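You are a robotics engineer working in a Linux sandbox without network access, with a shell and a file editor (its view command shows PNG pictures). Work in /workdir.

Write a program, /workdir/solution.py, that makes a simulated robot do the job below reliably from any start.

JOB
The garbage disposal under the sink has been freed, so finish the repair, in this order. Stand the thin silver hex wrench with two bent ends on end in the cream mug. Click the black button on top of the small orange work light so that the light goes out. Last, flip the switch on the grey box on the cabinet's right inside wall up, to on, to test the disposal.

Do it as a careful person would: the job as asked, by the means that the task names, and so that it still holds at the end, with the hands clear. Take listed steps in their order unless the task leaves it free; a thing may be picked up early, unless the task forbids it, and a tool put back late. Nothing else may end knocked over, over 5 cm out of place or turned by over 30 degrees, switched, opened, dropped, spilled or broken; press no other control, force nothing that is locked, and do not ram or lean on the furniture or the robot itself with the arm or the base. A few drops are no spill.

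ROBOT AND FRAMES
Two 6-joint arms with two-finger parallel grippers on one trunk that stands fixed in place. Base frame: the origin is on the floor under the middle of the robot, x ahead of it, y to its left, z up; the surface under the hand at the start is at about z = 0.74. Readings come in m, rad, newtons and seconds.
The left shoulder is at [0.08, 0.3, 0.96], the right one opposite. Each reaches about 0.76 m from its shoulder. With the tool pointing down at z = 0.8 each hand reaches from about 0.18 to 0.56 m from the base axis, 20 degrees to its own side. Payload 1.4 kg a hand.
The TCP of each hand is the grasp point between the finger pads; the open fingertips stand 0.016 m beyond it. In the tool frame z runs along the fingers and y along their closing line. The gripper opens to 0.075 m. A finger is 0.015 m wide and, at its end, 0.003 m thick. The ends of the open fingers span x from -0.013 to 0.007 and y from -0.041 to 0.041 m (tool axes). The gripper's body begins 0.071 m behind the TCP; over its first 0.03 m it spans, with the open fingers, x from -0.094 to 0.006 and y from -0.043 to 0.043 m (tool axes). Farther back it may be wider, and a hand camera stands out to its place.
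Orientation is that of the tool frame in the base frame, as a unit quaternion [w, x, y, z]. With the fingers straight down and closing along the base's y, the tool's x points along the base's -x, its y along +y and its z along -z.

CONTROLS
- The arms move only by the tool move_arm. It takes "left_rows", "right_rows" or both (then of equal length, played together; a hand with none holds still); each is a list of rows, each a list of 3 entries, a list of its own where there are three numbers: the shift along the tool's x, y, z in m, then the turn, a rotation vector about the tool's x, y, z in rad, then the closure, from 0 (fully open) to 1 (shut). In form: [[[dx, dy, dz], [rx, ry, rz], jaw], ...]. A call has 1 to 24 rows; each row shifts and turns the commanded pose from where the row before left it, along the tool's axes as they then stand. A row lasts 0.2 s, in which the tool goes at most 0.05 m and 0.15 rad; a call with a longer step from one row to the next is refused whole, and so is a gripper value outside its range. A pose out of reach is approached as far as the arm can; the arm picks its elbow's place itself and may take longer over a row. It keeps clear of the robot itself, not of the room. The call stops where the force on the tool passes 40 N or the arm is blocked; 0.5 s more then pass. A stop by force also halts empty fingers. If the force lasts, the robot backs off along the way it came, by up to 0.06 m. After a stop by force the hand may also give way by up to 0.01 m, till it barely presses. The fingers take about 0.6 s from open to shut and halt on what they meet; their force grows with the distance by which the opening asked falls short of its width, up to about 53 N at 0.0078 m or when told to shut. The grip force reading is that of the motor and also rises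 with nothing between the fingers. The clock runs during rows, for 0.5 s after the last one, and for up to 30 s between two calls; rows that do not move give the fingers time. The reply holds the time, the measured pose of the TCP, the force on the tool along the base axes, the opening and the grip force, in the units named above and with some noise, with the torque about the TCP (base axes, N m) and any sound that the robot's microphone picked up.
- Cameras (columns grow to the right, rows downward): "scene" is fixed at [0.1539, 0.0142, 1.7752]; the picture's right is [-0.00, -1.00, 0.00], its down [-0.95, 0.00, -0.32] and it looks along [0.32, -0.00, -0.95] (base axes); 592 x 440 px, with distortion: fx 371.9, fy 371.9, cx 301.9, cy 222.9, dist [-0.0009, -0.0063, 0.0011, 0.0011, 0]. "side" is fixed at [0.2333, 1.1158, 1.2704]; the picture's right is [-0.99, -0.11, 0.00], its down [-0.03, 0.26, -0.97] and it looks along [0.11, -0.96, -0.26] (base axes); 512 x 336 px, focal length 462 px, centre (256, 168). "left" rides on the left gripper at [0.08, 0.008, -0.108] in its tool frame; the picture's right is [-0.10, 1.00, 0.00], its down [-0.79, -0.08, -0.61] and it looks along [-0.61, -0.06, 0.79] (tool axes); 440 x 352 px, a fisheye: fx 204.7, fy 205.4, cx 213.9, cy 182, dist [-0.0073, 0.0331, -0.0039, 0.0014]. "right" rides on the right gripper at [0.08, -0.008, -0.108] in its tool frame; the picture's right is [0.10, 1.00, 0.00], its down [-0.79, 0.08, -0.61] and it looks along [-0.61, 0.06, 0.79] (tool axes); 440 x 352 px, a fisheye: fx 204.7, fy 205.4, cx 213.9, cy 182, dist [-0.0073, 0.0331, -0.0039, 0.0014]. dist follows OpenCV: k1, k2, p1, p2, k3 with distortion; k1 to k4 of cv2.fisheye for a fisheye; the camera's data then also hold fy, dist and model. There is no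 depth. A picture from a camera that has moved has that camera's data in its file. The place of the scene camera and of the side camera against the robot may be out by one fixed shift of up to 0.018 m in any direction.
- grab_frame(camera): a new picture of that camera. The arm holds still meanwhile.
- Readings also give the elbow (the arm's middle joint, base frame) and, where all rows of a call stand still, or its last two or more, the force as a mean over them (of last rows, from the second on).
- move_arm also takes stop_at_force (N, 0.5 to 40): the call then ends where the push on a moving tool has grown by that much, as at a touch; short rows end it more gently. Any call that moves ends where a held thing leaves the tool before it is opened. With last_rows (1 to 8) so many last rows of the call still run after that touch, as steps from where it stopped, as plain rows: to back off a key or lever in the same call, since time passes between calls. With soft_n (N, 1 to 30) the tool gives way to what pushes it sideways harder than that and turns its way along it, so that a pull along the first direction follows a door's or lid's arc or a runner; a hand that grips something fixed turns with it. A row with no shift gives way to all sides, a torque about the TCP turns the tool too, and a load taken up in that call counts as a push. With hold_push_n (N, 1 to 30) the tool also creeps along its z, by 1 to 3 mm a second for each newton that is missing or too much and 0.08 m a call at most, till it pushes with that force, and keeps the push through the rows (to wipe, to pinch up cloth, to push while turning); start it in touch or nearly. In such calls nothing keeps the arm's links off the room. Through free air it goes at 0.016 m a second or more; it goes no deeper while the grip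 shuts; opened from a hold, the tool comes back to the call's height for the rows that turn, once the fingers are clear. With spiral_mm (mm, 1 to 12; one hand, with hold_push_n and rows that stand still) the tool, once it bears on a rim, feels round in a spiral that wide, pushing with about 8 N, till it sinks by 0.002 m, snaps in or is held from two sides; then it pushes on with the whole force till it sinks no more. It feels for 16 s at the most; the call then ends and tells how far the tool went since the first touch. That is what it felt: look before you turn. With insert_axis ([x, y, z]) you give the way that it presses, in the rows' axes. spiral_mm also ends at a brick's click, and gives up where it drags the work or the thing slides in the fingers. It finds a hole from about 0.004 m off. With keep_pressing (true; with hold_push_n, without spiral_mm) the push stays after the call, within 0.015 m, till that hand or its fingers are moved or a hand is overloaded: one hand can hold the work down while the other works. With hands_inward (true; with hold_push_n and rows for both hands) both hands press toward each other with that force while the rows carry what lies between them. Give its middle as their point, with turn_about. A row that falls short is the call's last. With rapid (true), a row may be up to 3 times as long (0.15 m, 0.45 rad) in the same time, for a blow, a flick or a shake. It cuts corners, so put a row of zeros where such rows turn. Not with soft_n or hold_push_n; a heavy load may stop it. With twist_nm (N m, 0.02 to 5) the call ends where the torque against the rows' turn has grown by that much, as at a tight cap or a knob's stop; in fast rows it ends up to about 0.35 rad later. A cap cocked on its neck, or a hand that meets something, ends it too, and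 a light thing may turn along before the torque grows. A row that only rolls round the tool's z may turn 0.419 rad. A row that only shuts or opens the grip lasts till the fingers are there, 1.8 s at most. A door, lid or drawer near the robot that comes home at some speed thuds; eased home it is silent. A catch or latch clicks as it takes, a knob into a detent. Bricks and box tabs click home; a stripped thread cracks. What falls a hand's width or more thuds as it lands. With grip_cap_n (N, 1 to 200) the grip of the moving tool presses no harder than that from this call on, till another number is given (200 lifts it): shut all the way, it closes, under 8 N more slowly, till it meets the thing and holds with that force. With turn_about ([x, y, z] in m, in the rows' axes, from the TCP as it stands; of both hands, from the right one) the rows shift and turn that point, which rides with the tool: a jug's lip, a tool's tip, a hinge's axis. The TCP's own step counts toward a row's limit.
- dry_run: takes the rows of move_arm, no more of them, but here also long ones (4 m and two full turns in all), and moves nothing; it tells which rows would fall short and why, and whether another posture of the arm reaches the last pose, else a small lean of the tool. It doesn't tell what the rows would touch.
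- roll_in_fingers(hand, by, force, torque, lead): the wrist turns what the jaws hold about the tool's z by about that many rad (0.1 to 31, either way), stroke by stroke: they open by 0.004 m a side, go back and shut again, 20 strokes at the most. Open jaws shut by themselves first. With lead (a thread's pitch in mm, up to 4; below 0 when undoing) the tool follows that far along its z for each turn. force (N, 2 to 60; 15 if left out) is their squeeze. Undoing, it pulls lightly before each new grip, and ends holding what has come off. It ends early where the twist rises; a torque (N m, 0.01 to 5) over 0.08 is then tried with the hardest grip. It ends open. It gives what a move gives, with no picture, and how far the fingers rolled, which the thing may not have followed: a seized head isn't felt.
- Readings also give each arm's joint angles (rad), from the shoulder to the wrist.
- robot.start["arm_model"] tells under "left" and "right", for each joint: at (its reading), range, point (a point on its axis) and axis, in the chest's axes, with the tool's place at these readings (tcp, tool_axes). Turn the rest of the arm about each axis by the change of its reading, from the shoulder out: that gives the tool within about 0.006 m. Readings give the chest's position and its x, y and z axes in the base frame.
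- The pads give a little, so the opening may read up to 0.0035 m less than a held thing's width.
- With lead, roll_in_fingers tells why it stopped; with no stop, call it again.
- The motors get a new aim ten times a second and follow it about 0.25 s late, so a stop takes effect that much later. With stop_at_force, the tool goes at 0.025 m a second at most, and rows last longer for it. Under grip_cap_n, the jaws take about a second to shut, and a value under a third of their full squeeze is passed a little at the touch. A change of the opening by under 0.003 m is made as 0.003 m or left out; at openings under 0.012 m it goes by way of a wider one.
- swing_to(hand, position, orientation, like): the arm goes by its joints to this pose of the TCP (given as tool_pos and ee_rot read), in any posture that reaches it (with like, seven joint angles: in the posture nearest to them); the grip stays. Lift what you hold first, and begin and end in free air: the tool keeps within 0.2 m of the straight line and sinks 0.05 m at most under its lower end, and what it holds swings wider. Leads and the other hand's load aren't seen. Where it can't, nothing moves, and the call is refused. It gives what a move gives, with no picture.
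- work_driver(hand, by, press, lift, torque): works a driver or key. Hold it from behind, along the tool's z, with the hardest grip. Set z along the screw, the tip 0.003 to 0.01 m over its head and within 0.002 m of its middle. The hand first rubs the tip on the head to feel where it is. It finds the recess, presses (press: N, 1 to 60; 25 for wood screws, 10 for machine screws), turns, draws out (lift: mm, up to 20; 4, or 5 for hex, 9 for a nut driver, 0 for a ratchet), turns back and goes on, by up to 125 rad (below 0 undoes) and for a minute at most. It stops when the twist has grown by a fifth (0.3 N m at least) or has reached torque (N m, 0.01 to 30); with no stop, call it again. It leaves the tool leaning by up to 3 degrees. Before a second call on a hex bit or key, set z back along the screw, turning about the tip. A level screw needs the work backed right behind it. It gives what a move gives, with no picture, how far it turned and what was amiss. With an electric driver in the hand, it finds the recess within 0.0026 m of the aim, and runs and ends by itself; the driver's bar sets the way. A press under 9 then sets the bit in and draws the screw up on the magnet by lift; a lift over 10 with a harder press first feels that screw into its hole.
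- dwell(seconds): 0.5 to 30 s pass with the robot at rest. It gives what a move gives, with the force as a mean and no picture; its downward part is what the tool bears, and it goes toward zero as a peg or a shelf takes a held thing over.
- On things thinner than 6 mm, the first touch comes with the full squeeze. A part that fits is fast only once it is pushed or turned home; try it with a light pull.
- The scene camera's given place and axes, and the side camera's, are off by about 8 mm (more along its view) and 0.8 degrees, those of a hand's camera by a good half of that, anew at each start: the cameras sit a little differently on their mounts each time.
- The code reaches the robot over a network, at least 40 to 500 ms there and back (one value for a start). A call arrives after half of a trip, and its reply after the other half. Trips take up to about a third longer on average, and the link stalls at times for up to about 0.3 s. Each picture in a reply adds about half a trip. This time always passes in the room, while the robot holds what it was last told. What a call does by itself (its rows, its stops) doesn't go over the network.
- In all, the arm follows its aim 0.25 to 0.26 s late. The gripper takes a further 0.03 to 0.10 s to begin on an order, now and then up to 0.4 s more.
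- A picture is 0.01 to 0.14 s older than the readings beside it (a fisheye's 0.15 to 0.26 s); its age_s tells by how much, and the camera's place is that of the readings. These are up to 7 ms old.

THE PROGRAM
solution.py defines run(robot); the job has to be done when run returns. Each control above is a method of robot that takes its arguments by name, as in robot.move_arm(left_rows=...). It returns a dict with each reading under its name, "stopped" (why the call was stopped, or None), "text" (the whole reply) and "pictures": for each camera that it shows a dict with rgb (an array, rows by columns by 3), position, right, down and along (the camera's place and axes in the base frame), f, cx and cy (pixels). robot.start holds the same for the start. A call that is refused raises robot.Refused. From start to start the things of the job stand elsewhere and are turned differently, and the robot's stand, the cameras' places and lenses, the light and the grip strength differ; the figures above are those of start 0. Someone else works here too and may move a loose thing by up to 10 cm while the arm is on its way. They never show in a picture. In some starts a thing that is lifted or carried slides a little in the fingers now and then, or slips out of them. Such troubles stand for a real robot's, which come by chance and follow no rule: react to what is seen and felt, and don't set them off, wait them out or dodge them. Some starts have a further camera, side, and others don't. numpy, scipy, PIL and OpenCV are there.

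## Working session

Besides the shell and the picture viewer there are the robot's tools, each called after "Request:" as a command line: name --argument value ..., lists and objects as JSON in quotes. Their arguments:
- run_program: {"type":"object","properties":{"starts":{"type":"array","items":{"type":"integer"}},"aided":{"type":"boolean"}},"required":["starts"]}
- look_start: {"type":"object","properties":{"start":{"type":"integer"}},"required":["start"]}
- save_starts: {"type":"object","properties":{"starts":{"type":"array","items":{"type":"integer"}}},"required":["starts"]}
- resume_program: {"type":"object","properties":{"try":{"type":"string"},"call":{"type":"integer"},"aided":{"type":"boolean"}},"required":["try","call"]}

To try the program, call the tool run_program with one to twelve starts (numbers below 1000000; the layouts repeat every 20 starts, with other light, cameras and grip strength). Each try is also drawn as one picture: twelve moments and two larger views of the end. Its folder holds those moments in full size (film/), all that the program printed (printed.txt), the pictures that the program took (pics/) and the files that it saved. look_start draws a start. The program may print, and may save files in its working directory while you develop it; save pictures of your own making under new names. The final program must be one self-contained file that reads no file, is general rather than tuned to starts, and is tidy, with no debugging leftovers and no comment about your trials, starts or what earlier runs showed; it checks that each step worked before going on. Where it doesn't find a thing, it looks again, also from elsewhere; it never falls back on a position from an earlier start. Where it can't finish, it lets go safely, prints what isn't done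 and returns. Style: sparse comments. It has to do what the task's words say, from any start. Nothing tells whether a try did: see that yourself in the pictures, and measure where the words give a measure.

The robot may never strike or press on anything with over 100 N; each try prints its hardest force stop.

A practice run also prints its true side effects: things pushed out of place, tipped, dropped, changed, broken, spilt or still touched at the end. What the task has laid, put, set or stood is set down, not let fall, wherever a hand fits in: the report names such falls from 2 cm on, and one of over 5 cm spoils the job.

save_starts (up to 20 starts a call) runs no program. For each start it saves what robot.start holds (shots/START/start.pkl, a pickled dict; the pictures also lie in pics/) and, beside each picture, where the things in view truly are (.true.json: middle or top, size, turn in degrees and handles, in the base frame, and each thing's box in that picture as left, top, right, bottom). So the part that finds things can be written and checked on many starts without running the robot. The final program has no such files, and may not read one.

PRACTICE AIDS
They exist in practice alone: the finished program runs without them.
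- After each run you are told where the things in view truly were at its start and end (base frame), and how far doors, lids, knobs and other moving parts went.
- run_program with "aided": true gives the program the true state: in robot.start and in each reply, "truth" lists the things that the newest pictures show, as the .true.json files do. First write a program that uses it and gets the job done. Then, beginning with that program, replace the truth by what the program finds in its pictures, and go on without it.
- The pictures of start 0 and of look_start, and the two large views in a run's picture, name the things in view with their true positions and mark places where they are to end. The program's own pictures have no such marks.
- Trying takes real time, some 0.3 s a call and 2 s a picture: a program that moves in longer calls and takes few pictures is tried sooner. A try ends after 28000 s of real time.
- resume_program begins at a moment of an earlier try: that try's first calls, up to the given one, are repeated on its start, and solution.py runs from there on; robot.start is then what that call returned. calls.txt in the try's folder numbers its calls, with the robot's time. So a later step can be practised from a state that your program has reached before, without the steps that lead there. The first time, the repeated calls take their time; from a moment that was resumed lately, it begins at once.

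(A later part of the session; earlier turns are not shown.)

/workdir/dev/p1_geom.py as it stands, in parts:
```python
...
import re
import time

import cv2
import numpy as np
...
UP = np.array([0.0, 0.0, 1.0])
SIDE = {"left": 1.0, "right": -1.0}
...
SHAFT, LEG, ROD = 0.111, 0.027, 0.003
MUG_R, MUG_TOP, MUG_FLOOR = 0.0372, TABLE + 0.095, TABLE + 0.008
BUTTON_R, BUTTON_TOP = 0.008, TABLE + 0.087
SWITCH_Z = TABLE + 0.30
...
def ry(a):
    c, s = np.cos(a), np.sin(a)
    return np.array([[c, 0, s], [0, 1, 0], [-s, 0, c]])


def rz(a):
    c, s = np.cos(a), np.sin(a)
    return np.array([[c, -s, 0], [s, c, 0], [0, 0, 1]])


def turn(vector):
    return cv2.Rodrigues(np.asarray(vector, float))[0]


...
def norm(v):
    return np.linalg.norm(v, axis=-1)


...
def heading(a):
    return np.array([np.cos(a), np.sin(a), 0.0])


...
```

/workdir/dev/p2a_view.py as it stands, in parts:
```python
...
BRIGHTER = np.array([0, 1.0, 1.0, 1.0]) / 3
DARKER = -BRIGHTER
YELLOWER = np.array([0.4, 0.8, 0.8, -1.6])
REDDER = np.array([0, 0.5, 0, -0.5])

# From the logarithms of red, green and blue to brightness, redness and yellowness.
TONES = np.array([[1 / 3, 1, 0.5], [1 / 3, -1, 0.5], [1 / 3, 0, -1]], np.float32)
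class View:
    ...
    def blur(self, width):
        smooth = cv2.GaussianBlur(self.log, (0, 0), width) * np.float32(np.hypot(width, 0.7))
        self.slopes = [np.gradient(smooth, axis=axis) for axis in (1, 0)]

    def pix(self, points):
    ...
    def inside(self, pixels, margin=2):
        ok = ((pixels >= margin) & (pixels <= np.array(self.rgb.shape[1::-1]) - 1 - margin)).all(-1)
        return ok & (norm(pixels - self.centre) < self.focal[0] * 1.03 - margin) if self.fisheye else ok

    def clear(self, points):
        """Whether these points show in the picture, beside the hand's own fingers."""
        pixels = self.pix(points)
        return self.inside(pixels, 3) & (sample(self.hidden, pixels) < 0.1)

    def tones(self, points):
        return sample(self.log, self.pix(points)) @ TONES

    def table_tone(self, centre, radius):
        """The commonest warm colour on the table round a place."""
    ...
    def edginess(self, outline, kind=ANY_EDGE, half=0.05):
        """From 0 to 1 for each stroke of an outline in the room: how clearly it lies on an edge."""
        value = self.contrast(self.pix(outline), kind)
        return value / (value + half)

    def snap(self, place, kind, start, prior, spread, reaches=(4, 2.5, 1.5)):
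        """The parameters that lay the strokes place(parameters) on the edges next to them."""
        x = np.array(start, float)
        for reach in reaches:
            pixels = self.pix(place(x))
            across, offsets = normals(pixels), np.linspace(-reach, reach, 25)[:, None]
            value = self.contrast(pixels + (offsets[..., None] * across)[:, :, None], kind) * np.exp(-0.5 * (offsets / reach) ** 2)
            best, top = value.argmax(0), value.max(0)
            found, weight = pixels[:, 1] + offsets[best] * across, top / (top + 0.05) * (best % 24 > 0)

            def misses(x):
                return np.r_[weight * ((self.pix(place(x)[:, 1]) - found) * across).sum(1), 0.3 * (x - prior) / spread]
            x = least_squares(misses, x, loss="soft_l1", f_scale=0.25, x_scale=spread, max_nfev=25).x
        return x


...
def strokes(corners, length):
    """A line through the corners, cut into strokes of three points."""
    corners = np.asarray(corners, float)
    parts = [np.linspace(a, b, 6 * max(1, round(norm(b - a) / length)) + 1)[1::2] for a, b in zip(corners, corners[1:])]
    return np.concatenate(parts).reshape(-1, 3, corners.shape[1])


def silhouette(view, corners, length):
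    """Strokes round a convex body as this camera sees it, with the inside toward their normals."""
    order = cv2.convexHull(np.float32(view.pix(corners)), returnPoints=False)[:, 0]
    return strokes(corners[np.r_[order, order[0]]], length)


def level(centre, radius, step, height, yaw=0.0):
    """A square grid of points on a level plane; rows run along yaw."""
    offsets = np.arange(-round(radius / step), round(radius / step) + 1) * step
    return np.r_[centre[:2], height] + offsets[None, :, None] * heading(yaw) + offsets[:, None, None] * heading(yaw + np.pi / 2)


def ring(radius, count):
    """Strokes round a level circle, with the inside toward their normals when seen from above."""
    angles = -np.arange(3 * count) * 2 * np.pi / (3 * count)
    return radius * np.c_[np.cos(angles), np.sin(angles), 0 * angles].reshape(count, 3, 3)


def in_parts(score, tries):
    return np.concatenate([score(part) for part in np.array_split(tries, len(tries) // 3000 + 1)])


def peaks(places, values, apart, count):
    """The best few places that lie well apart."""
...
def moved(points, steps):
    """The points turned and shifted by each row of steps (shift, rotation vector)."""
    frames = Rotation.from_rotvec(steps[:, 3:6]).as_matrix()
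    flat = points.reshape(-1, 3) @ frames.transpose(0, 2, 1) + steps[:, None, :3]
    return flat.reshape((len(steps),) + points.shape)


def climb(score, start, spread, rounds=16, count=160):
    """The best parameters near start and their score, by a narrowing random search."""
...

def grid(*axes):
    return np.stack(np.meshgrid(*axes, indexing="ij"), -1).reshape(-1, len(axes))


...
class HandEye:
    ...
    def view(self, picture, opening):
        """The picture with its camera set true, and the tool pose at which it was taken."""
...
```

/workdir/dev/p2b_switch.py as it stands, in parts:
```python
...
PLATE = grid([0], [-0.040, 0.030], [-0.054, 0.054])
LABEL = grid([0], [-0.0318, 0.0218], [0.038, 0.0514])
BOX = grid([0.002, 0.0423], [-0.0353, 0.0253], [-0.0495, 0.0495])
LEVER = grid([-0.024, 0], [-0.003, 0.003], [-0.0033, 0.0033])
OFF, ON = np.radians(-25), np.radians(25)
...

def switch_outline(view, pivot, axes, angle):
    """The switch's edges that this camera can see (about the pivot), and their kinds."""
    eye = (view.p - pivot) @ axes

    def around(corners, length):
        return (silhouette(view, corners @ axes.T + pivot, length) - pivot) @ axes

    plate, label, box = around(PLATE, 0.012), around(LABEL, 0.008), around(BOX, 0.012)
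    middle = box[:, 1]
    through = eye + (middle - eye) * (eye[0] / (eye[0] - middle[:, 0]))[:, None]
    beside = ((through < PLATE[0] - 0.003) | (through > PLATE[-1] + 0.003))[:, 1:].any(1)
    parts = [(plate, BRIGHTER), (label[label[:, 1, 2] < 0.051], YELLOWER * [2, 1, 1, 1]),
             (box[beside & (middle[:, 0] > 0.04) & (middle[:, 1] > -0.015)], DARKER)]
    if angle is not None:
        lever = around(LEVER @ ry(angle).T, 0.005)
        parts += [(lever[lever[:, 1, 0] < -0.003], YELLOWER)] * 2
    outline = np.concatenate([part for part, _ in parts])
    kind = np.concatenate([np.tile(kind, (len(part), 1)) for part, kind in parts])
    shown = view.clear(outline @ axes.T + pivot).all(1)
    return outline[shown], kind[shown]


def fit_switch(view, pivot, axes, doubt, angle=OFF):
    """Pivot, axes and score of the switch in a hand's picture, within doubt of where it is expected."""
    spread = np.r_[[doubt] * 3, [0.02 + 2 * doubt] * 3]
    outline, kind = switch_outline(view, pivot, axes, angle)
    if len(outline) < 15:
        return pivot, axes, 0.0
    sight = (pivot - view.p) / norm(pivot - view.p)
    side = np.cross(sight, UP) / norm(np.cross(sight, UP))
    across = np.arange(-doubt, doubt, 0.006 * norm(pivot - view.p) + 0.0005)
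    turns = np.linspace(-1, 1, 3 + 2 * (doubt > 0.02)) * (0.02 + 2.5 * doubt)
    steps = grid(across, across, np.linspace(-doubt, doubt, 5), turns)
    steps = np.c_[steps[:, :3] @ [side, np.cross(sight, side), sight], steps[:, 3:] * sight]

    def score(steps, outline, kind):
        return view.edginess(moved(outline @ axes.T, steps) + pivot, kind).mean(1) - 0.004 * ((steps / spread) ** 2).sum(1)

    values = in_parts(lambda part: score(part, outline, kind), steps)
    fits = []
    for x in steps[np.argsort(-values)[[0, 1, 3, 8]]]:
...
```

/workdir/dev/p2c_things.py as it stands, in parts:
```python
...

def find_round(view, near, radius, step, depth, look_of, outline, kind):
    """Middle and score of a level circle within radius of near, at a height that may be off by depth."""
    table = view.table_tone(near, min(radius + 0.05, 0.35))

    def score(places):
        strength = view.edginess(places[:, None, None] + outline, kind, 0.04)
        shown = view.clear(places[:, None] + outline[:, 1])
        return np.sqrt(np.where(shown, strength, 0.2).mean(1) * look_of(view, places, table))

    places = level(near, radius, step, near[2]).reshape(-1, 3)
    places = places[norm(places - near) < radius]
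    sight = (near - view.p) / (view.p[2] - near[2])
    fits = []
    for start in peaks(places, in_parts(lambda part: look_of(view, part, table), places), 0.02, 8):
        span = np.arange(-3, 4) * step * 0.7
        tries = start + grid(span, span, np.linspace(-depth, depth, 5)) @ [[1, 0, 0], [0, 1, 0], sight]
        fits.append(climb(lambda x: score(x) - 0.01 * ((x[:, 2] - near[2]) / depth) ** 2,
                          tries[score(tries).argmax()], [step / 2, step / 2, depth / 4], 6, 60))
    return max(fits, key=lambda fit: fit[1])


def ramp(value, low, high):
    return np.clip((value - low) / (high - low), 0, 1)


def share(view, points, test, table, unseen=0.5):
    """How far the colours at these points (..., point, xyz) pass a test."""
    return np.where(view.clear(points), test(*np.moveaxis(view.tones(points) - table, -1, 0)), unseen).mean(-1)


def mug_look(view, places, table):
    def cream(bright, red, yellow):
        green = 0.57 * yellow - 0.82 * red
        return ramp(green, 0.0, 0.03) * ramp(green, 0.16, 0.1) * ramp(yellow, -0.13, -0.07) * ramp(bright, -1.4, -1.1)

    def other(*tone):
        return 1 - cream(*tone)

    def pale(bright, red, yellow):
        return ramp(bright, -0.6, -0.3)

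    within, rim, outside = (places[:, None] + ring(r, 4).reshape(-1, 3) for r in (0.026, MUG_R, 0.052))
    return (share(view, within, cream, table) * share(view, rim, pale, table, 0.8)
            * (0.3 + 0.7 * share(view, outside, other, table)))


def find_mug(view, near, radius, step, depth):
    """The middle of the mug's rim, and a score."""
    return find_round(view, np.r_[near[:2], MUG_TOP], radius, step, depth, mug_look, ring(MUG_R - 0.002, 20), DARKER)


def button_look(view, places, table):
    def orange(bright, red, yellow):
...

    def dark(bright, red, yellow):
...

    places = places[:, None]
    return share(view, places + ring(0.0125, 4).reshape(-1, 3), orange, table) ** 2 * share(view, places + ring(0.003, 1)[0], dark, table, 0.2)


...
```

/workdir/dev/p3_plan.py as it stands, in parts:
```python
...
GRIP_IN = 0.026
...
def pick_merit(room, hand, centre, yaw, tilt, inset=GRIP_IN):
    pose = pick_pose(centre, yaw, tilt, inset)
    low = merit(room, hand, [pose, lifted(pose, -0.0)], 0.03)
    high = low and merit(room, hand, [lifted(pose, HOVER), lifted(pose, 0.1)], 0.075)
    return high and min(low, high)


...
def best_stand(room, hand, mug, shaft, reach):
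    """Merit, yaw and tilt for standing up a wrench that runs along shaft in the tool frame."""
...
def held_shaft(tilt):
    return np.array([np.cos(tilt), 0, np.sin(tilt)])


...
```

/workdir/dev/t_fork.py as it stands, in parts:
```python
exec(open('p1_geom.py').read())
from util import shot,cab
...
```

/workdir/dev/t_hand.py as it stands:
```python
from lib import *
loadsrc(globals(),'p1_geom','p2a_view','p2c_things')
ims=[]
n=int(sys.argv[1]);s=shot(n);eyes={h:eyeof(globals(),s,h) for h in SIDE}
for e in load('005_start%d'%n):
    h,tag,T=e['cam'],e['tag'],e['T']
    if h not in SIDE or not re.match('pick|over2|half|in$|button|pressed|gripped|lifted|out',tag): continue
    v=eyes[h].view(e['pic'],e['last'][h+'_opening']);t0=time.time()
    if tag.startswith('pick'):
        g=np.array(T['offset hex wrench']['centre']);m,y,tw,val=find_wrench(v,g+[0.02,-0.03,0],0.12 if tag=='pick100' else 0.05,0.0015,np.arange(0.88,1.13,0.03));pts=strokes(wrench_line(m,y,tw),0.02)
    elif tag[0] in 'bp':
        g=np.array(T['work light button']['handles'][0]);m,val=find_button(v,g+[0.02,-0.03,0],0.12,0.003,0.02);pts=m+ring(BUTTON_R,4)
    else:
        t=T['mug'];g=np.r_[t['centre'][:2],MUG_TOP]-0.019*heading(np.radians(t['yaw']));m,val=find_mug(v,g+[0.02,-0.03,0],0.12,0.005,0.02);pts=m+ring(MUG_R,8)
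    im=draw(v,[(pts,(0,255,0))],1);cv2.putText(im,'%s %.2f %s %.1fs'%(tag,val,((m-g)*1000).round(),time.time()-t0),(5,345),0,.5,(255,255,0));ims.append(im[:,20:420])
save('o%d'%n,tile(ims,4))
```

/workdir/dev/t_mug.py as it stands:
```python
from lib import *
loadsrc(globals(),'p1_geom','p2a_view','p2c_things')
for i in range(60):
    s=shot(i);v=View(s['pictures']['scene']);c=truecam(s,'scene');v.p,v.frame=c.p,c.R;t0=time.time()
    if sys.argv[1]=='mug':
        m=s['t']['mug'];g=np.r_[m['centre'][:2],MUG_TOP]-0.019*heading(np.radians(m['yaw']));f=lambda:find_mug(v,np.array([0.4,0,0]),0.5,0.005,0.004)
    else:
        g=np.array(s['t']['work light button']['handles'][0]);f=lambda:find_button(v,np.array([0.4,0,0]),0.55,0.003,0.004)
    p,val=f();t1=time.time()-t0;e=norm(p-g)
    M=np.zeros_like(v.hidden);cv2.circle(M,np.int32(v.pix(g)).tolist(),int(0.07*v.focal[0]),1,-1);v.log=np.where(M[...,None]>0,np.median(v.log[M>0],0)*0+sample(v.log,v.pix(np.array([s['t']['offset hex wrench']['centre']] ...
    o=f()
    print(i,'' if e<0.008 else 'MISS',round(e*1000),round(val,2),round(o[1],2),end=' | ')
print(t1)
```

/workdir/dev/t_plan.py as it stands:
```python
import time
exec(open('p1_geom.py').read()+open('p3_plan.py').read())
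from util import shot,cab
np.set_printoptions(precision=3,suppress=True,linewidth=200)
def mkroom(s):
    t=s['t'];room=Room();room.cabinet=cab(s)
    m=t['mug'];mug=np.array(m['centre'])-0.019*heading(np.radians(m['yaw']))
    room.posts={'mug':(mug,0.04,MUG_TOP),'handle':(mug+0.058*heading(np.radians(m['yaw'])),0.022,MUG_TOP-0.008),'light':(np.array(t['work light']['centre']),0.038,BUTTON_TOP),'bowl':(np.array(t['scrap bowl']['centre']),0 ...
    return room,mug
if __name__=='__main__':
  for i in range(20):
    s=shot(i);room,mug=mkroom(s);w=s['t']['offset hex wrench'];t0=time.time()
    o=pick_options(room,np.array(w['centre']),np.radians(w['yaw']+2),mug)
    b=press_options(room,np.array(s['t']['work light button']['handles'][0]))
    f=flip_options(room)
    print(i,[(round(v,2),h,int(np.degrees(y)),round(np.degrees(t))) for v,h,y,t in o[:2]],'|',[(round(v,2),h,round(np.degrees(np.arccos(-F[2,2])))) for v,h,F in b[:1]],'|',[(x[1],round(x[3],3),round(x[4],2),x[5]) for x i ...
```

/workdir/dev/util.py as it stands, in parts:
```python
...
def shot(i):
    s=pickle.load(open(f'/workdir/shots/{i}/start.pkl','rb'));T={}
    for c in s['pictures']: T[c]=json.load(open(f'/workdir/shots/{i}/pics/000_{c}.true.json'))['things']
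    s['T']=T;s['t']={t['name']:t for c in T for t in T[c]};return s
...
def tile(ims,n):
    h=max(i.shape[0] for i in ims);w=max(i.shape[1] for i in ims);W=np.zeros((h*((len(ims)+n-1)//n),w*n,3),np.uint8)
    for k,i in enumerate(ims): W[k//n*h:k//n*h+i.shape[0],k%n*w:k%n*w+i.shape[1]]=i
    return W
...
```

```bash
cd /workdir/dev && export OMP_NUM_THREADS=1 OPENBLAS_NUM_THREADS=1 && python - <<'EOF'
s=open('p2a_view.py').read()
s=s.replace('''REDDER = np.array([0, 0.5, 0, -0.5])
''','''REDDER = np.array([0, 0.5, 0, -0.5])
GREENER = np.array([0.4, -1.6, 3.3, -1.7])
''')
s=s.replace('''def grid(*axes):''','''def shown(view, parts):
    """The strokes of these (strokes, kind) parts that the camera can see, and their kinds."""
    outline = np.concatenate([part for part, _ in parts])
    kind = np.concatenate([np.tile(kind, (len(part), 1)) for part, kind in parts])
    seen = view.clear(outline).all(1)
    return outline[seen], kind[seen]


def fit_body(view, outline_of, p, axes, spread, start):
    """Place, axes and score of a body expected at p, laid on the picture's edges from a first shift and turn."""
    x = np.array(start, float)
    for reaches in ((4, 3), (2, 1.5)):
        outline, kind = outline_of(view, p + x[:3], turn(x[3:]) @ axes)
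        if len(outline) < 15:
            return p, axes, 0.0
        outline = (outline - p - x[:3]) @ turn(x[3:])
        x = view.snap(lambda x: outline @ turn(x[3:]).T + p + x[:3], kind, x, spread, reaches)
    score = view.edginess(moved(outline, x[None]) + p, kind).mean() - 0.004 * ((x / spread) ** 2).sum()
    return p + x[:3], turn(x[3:]) @ axes, score


def best_of(fits):
    return max(fits, key=lambda fit: fit[-1])


def grid(*axes):''')
s=s.replace("def snap(self, place, kind, start, prior, spread, reaches=(4, 2.5, 1.5)):","def snap(self, place, kind, start, spread, reaches):").replace("0.3 * (x - prior) / spread","0.3 * x / spread")
open('p2a_view.py','w').write(s)

s=open('p2b_switch.py').read()
s=s[:s.index('def switch_outline')]+'''def switch_outline(view, pivot, axes, angle):
    """The switch's edges that this camera can see; with no angle, all but the lever's."""
    eye = (view.p - pivot) @ axes

    def around(corners, length):
        return (silhouette(view, corners @ axes.T + pivot, length) - pivot) @ axes

    plate, label, box = around(PLATE, 0.012), around(LABEL, 0.008), around(BOX, 0.012)
    middle = box[:, 1]
    through = eye + (middle - eye) * (eye[0] / (eye[0] - middle[:, 0]))[:, None]
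    beside = ((through < PLATE[0] - 0.003) | (through > PLATE[-1] + 0.003))[:, 1:].any(1)
    parts = [(plate, BRIGHTER), (label[label[:, 1, 2] < 0.051], YELLOWER * [2, 1, 1, 1]),
             (box[beside & (middle[:, 0] > 0.04) & (middle[:, 1] > -0.015)], DARKER)]
    if angle is not None:
        lever = around(LEVER @ ry(angle).T, 0.005)
        parts += [(lever[lever[:, 1, 0] < -0.003], YELLOWER)] * 2
    return shown(view, [(part @ axes.T + pivot, kind) for part, kind in parts])


def fit_switch(view, pivot, axes, doubt, angle):
    """Pivot, axes and score of the switch in a hand's picture, within doubt of where it is expected."""
    spread = np.r_[[doubt] * 3, [0.02 + 2 * doubt] * 3]
    outline, kind = switch_outline(view, pivot, axes, angle)
    if len(outline) < 15:
        return pivot, axes, 0.0
    sight = (pivot - view.p) / norm(pivot - view.p)
    side = np.cross(sight, UP) / norm(np.cross(sight, UP))
    across = np.arange(-doubt, doubt, 0.006 * norm(pivot - view.p) + 0.0005)
    turns = np.linspace(-1, 1, 3 + 2 * (doubt > 0.02)) * min(0.02 + 2.5 * doubt, 0.12)
    steps = grid(across, across, np.linspace(-doubt, doubt, 5), turns)
    steps = np.c_[steps[:, :3] @ [side, np.cross(sight, side), sight], steps[:, 3:] * sight]
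    values = in_parts(lambda part: view.edginess(moved(outline - pivot, part) + pivot, kind).mean(1), steps)
    values -= 0.004 * ((steps / spread) ** 2).sum(1)
    return best_of(fit_body(view, partial(switch_outline, angle=angle), pivot, axes, spread, start)
                   for start in steps[np.argsort(-values)[[0, 1, 3, 8]]])


def lever_is_up(view, pivot, axes):
    lever = silhouette(view, LEVER @ ry(ON).T @ axes.T + pivot, 0.005)
    lever = lever[((lever[:, 1] - pivot) @ axes[:, 0] < -0.012) & view.clear(lever).all(1)]
    nudges = grid(*[[-0.001, 0, 0.001]] * 3)[:, None, None]
    return view.edginess(lever + nudges, YELLOWER * [0, 1, 1, 1]).mean(1).max() if len(lever) > 2 else 0.0
'''
open('p2b_switch.py','w').write(s)
s=open('p1_geom.py').read().replace("import time\n","import time\nfrom functools import partial\n").replace("BUTTON_R, BUTTON_TOP = 0.008","BUTTON_R, BUTTON_TOP = 0.0065");open('p1_geom.py','w').write(s)

s=open('p2c_things.py').read()
s=s[:s.index('def find_round')]+'''def ramp(value, low, high):
    return np.clip((value - low) / (high - low), 0, 1)


def share(view, points, test, table, unseen=0.5):
    """How far the colours at these points (..., point, xyz) pass a test."""
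    return np.where(view.clear(points), test(*np.moveaxis(view.tones(points) - table, -1, 0)), unseen).mean(-1)


def find_circles(view, near, radius, depth, step, circle, kind, look_of):
    """Middles and scores of level circles within radius of near and depth of its height that have the right colours."""
    table = view.table_tone(near, min(radius + 0.1, 0.35))

    def score(places):
        strength = view.edginess(places[:, None, None] + circle, kind, 0.04)
        strength = np.where(view.clear(places[:, None] + circle[:, 1]), strength, 0.2).mean(1)
        return np.sqrt(strength * look_of(view, places, table)) - 0.03 * ((places[:, 2] - near[2]) / (depth + 0.005)) ** 2

    places = np.concatenate([level(near, radius, step, near[2] + rise).reshape(-1, 3)
                             for rise in np.linspace(-depth, depth, 2 * round(depth / 0.008) + 1)])
    places = places[(norm(places[:, :2] - near[:2]) < radius) & view.inside(view.pix(places), -20)]
    if not len(places):
        return [(near, 0.0)]
    view.blur(np.clip(0.4 * step * view.focal[0] / norm(near - view.p), 0.7, 4))
    starts = peaks(places, in_parts(score, places), 0.02, 5)
    view.blur(0.7)
    return [climb(score, start, [step / 2, step / 2, depth / 8 + 0.001], 7, 80) for start in starts]


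def cream(bright, red, yellow):
    green = 0.57 * yellow - 0.82 * red
    return ramp(green, 0.0, 0.03) * ramp(green, 0.2, 0.12) * ramp(yellow, -0.13, -0.07) * ramp(bright, -1.4, -1.1)


def mug_look(view, places, table):
    within, rim, outside = (places[:, None] + ring(r, 4).reshape(-1, 3) for r in (0.026, MUG_R, 0.052))
    return (share(view, within, cream, table) * share(view, rim, lambda bright, *_: ramp(bright, -0.6, -0.3), table, 0.8)
            * (1 - 0.7 * share(view, outside, cream, table)))


def mug_outline(view, top, axes):
    eye, radius = (view.p - top) @ axes, MUG_R + 0.0018
    facing = np.arctan2(eye[1], eye[0])
    rim = ring(radius, 24) @ rz(facing).T
    parts = [(ring(MUG_R - 0.0018, 24), DARKER)] * int(eye[2] > 0.012)
    near = rim[:, 1, :2] @ eye[:2] > radius ** 2
    parts += [(rim[~near], GREENER), (rim[near], BRIGHTER)]
    if near.any():
        graze = np.arccos(radius / norm(eye[:2]))
        left, right = (radius * heading(facing + a) for a in (-graze, graze))
        parts += [(strokes([left - 0.085 * UP, left], 0.01), GREENER), (strokes([right, right - 0.085 * UP], 0.01), GREENER)]
    return shown(view, [(part @ axes.T + top, kind) for part, kind in parts])


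def find_mug(view, near, radius, depth=0.0):
    """The middle of the mug's rim, and a score."""
    fits = find_circles(view, near, radius, depth, 0.005, ring(MUG_R - 0.002, 20), DARKER, mug_look)
    if not view.fisheye:
        return best_of(fits)
    bodies = [fit_body(view, mug_outline, top, np.eye(3), np.r_[[0.02] * 3, [0.05] * 3], np.zeros(6)) for top, _ in fits]
    return best_of((top, (value + first) / 2) for (top, _, value), (_, first) in zip(bodies, fits))


def button_look(view, places, table):
    def orange(bright, red, yellow):
        return ramp(yellow, 0.2, 0.45) * ramp(red, 0.03, 0.12) * ramp(yellow - red, 0.08, 0.22) * ramp(bright, -1.0, -0.7)

    def dark(bright, red, yellow):
        return ramp(-bright, 0.5, 0.9) * ramp(yellow, 0.7, 0.35)

    around = places[:, None] + ring(0.0115, 4).reshape(-1, 3) - 0.004 * UP
    return share(view, around, orange, table) ** 2 * share(view, places[:, None] + ring(0.003, 1)[0], dark, table, 0.2)


# The work light about the top of its button.
LIGHT_BODY = np.vstack([grid([a - 0.0236, 0.0236 - a], [b - 0.0144, 0.0144 - b], [c - 0.0768, -0.004 - c])
                        for a, b, c in 0.004 * (1 - np.eye(3))])
LIGHT_FOOT = grid([-0.029, 0.029], [-0.0237, 0.0237], [-0.087, -0.0745])


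def light_outline(view, top, axes):
    button = np.vstack([ring(BUTTON_R, 4).reshape(-1, 3) - drop * UP for drop in (0.001, 0.004)])
    body, foot, button = (points @ axes.T + top for points in (LIGHT_BODY, LIGHT_FOOT, button))
    hull, foot = cv2.convexHull(np.float32(view.pix(body))), silhouette(view, foot, 0.01)
    beside = np.array([cv2.pointPolygonTest(hull, tuple(pixel), True) < -2 for pixel in view.pix(foot[:, 1])])
    return shown(view, [(silhouette(view, body, 0.01), 2 * REDDER), (foot[beside], DARKER), (silhouette(view, button, 0.01), -REDDER)])


def find_button(view, near, radius, depth=0.0):
    """The middle of the top of the work light's button, and a score."""
    fits = find_circles(view, near, radius, depth, 0.003, ring(BUTTON_R + 0.0005, 12), -REDDER, button_look)
    if not view.fisheye:
        return best_of(fits)
    return best_of(fit_light(view, top, value) for top, value in sorted(fits, key=lambda fit: -fit[1])[:2])


def fit_light(view, top, first):
    """The button's distance, from the size of the whole light."""
    tries = grid(np.linspace(-0.2, 0.2, 17), [-0.07, 0, 0.07])
    steps = np.c_[tries[:, :1] * (top - view.p), tries[:, 1:] * UP]
    starts = []
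    view.blur(1.5)
    for axes in map(rz, np.arange(0, np.pi, 0.21)):
        outline, kind = light_outline(view, top, axes)
        if len(outline):
            values = view.edginess(moved(outline - top, steps) + top, kind, 0.15).mean(1)
            starts.append((axes, steps[values.argmax()], values.max()))
    view.blur(0.7)
    if not starts:
        return top, 0.0
    top, _, value = best_of(fit_body(view, light_outline, top, axes, np.r_[[0.03] * 3, 0.06, 0.06, 0.2], step)
                            for axes, step, _ in sorted(starts, key=lambda start: -start[2])[:2])
    return top, (value + first) / 2
'''
open('p2c_things.py','w').write(s)
s=open('t_hand.py').read()
s=s.replace("find_button(v,g+[0.02,-0.03,0],0.12,0.003,0.02)","find_button(v,g+[0.02,-0.03,0],0.12,0.016)").replace("find_mug(v,g+[0.02,-0.03,0],0.12,0.005,0.02);pts=m+ring(MUG_R,8)","find_mug(v,g+[0.02,-0.03,0],0.12,0.024);pts=mug_outline(v,m,np.eye(3))[0][:,1]")
s=s.replace("'pick|over2|half|in$|button|pressed|gripped|lifted|out'","'over|half|button|lifted|out2'")
s=s.replace("ims.append(im[:,20:420])","print(tag,round(val,2),((m-g)*1000).round(),round(time.time()-t0,1),end='; ');tag[0]=='b' or ims.append(im[:200,20:420] if tag!='lifted' else im[152:,:400])").replace("tile(ims,4)","cv2.resize(tile(ims,3),None,fx=1.4,fy=1.4)")
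open('t_hand.py','w').write(s)
s=open('t_mug.py').read().replace("np.array([0.4,0,0]),0.5,0.005,0.004","np.array([0.4,0,MUG_TOP]),0.5").replace("np.array([0.4,0,0]),0.55,0.003,0.004","np.array([0.4,0,BUTTON_TOP]),0.55")
s=s.replace("    print(i,'' if e<0.008 else 'MISS',round(e*1000),round(val,2),round(o[1],2),end=' | ')","    if e>0.008 or val<0.5 or o[1]>val-0.15: print(i,'' if e<0.008 else 'MISS',round(e*1000),round(val,2),round(o[1],2),end=' | ')");open('t_mug.py','w').write(s)
EOF
python t_hand.py 0 >/tmp/a & python t_hand.py 13 >/tmp/b; wait; cat /tmp/a; echo; cat /tmp/b; python -c "
import cv2,numpy as np
cv2.imwrite('../pics/o.png',np.vstack([cv2.imread('../pics/o%d.png'%k) for k in (0,13)]))"; echo; python t_mug.py mug > /tmp/a & python t_mug.py b >/tmp/b; wait; cat /tmp/a /tmp/b
```

```text
lifted 0.3 [-25.  13.  -6.] 0.9; over 0.63 [-4. -8. 14.] 0.8; over2 0.63 [-3. -7. 14.] 0.8; half 0.45 [-16.   4.  16.] 0.9; out2 0.5 [-5. -9. 13.] 0.9; button80 0.86 [ 1. -1.  2.] 1.0; button40 0.87 [-1. -2.  1.] 1.0; button40shut 0.86 [ 0. -1.  2.] 1.0; button15 0.79 [-1. -1.  1.] 1.4; button40after 0.87 [ 1. -1.  2.] 1.3; 
lifted 0.51 [-17.  -3.  -5.] 1.1; over 0.53 [-1. 15. 16.] 0.9; over2 0.58 [ 5. 13.  7.] 0.8; half 0.52 [2. 8. 6.] 1.0; out2 0.55 [ 2. 12.  5.] 1.2; button80 0.85 [-0. -6. -3.] 1.4; button40 0.79 [-1. -3. -1.] 1.1; button40shut 0.79 [-0. -3. -2.] 1.0; button15 0.74 [-0. -3. -2.] 1.5; button40after 0.81 [-0. -3. -1.] 1.4; 
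2 MISS 449 0.52 0.52 | 8  2 0.71 0.57 | 9  1 0.63 0.56 | 13  2 0.67 0.55 | 19  2 0.72 0.61 | 21  3 0.76 0.62 | 29  2 0.59 0.56 | 38  3 0.69 0.56 | 44  2 0.74 0.61 | 49  8 0.69 0.61 | 56  1 0.75 0.61 | 59  4 0.72 0.64 | 1.0009822845458984
5 MISS 26 0.29 0.15 | 15  2 0.32 0.03 | 25 MISS 30 0.12 0.11 | 27  2 0.49 0.08 | 45 MISS 835 0.1 0.1 | 47  3 0.4 0.1 | 49  1 0.48 0.1 | 55  4 0.36 0.14 | 56  3 0.4 0.14 | 1.7707099914550781
```

View /workdir/pics/o.png

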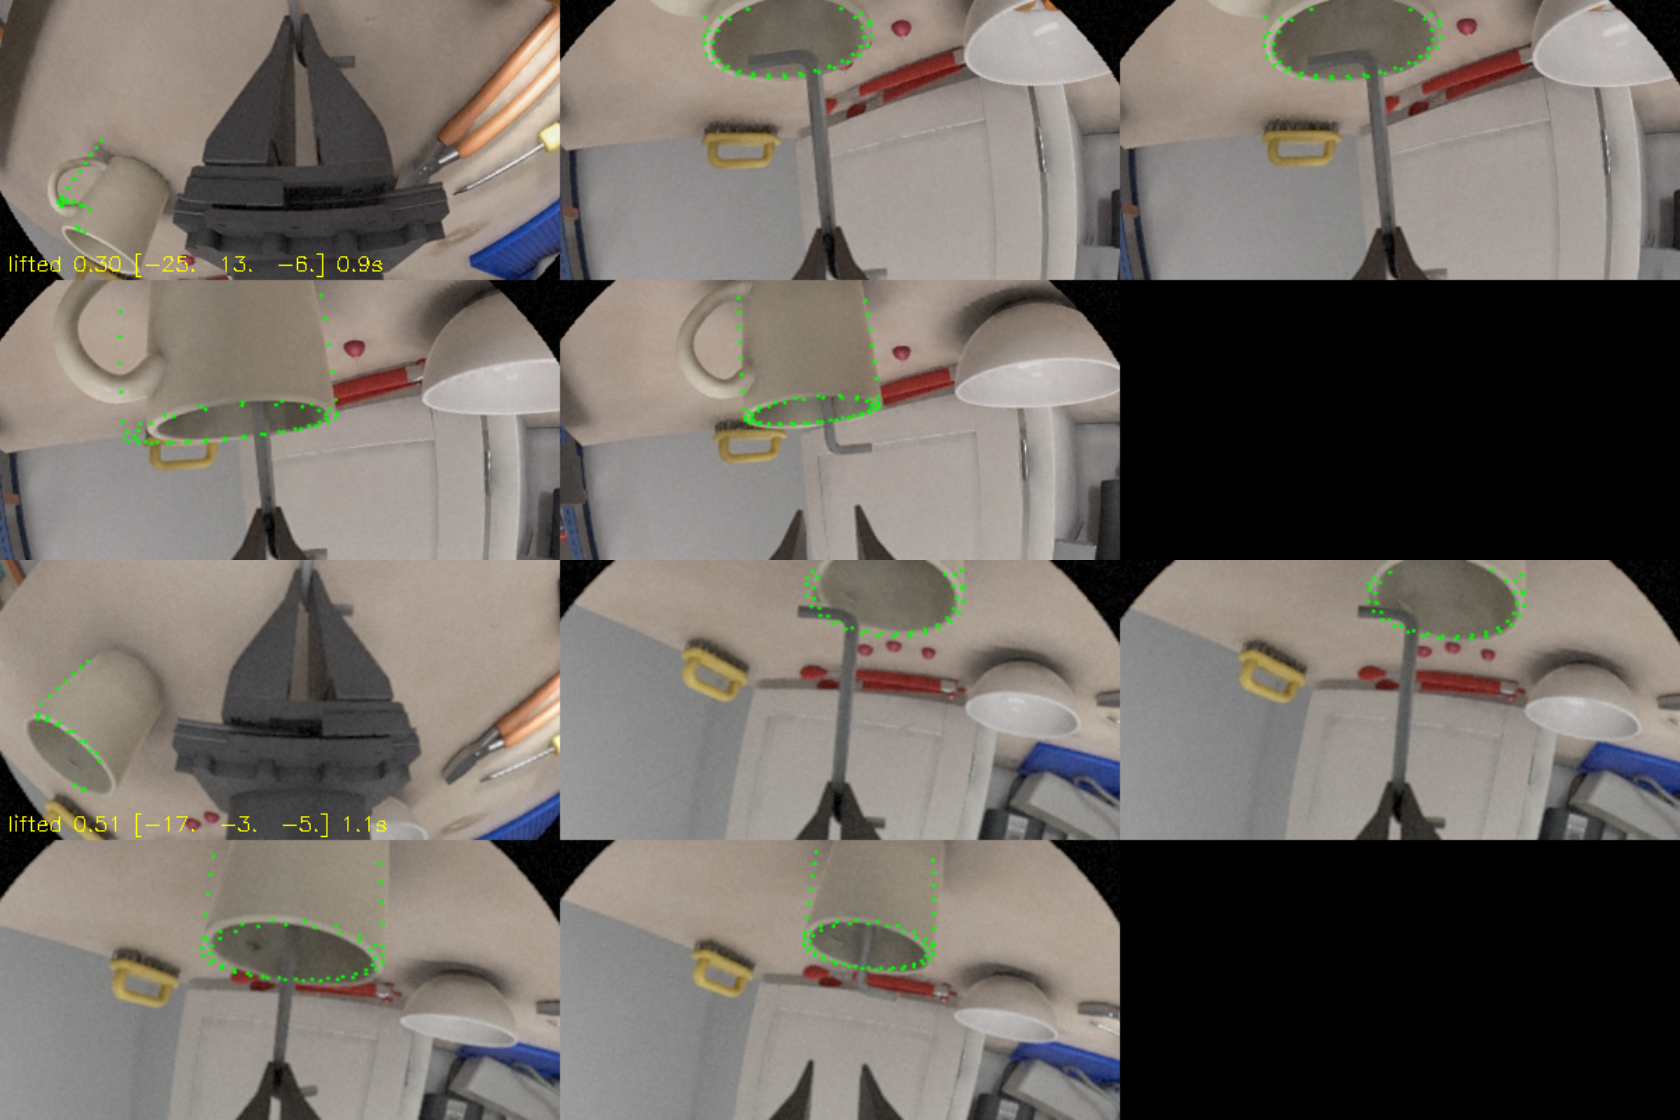

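```bash
cd /workdir/dev && export OMP_NUM_THREADS=1 OPENBLAS_NUM_THREADS=1 && cat > t_plan2.py <<'EOF'
from t_plan import *
for i in range(20):
    s=shot(i);room,mug=mkroom(s);w=s['t']['offset hex wrench'];c=np.array(w['centre']);y=np.radians(w['yaw']+2)
    out=''
    for h in SIDE:
        P=[[pick_merit(room,h,c,yy,np.radians(t)) or 0 for t in (18,6,-6)] for yy in (y,y+np.pi)]
        S=[(best_stand(room,h,mug,held_shaft(np.radians(t)),SHAFT+ROD-GRIP_IN) or [0])[0] for t in (18,6,-6)]
        out+=' %s P%s S%s'%(h[0],str(np.round(P,1).tolist()).replace('0.0','-').replace(',',''),str(np.round(S,1).tolist()).replace('0.0','-').replace(',',''))
    print(i,c[:2],w['yaw'],mug[:2].round(2),out)
EOF
python t_plan2.py
```

```text
0 [0.297 0.125] -40.0 [ 0.35 -0.14]  l P[[- - -] [1.6 1.9 2.0]] S[2.2 2.1 -] r P[[- - 1.1] [1.8 1.9 1.9]] S[2.1 2.0 -]
1 [ 0.497 -0.179] -143.0 [ 0.59 -0.26]  l P[[0 0 0] [0 0 0]] S[0 0 0] r P[[- - 1.9] [- - -]] S[2.2 2.1 -]
2 [ 0.38  -0.022] -166.0 [ 0.38 -0.27]  l P[[- - 1.7] [1.7 1.5 1.3]] S[2.2 2.1 -] r P[[- - 1.7] [- - -]] S[2.1 2.0 -]
3 [0.343 0.034] 96.0 [ 0.25 -0.2 ]  l P[[- 1.9 1.8] [- - -]] S[2.2 2.1 -] r P[[0 0 0] [0 0 0]] S[1.9 1.8 -]
4 [ 0.284 -0.027] -95.0 [ 0.57 -0.15]  l P[[- - -] [- 1.7 2.0]] S[2.2 2.1 -] r P[[- 1.8 2.0] [- - -]] S[2.2 2.1 -]
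5 [0.345 0.192] 52.0 [ 0.42 -0.09]  l P[[1.8 1.9 2.0] [- - -]] S[2.2 2.1 -] r P[[0 0 0] [0 0 0]] S[2.2 2.1 -]
6 [ 0.281 -0.033] 77.0 [ 0.27 -0.18]  l P[[0 0 0] [0 0 0]] S[2.2 2.1 -] r P[[- - -] [- 1.9 2.0]] S[2.0 1.7 -]
7 [0.362 0.195] 152.0 [ 0.35 -0.13]  l P[[1.0 1.9 2.0] [- - -]] S[2.2 2.1 -] r P[[0 0 0] [0 0 0]] S[2.1 2.0 -]
8 [ 0.316 -0.013] -180.0 [ 0.36 -0.16]  l P[[- 1.7 1.8] [- - -]] S[2.2 2.1 -] r P[[- 1.8 1.8] [- - -]] S[2.1 2.0 -]
9 [ 0.324 -0.075] -46.0 [ 0.56 -0.28]  l P[[- - -] [- - 1.7]] S[0 0 0] r P[[1.8 1.9 2.0] [1.8 1.9 2.0]] S[2.2 2.1 -]
10 [ 0.563 -0.024] 47.0 [ 0.32 -0.09]  l P[[0 0 0] [0 0 0]] S[2.2 2.1 -] r P[[0 0 0] [0 0 0]] S[2.1 1.9 -]
11 [0.283 0.12 ] 174.0 [ 0.33 -0.04]  l P[[- - 1.4] [- - -]] S[2.2 2.1 -] r P[[- - 1.1] [- - -]] S[2.2 2.1 -]
12 [0.293 0.01 ] -141.0 [ 0.29 -0.14]  l P[[1.6 1.9 2.0] [- - 1.3]] S[2.2 2.1 -] r P[[- 1.5 2.0] [- - -]] S[2.0 1.7 -]
13 [ 0.328 -0.045] -39.0 [ 0.37 -0.26]  l P[[- - -] [- - 2.0]] S[2.2 2.1 -] r P[[1.7 1.9 2.0] [1.8 1.9 2.0]] S[2.1 2.0 -]
14 [ 0.373 -0.084] -83.0 [ 0.57 -0.23]  l P[[0 0 0] [0 0 0]] S[- 1.6 -] r P[[- 1.3 1.8] [1.8 1.9 1.6]] S[2.2 2.1 -]
15 [0.279 0.23 ] -4.0 [ 0.27 -0.09]  l P[[- - -] [1.8 1.9 1.9]] S[2.2 2.1 -] r P[[0 0 0] [0 0 0]] S[2.0 1.9 -]
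16 [0.51  0.006] 150.0 [ 0.28 -0.16]  l P[[0 0 0] [0 0 0]] S[2.2 2.1 -] r P[[- - -] [1.6 1.5 -]] S[2.0 1.8 -]
17 [0.316 0.095] 26.0 [ 0.29 -0.16]  l P[[- 1.4 1.7] [1.2 1.4 1.8]] S[2.2 2.1 -] r P[[0 0 0] [0 0 0]] S[2.0 1.9 -]
18 [0.31  0.007] 137.0 [ 0.33 -0.16]  l P[[- 1.3 2.0] [- - -]] S[2.2 2.1 -] r P[[1.7 1.7 2.0] [1.3 1.5 1.8]] S[2.0 1.9 -]
19 [ 0.344 -0.074] -170.0 [ 0.55 -0.16]  l P[[- - 1.9] [1.7 1.7 1.5]] S[2.2 2.1 -] r P[[- 1.9 2.0] [- - -]] S[2.2 2.1 -]
```

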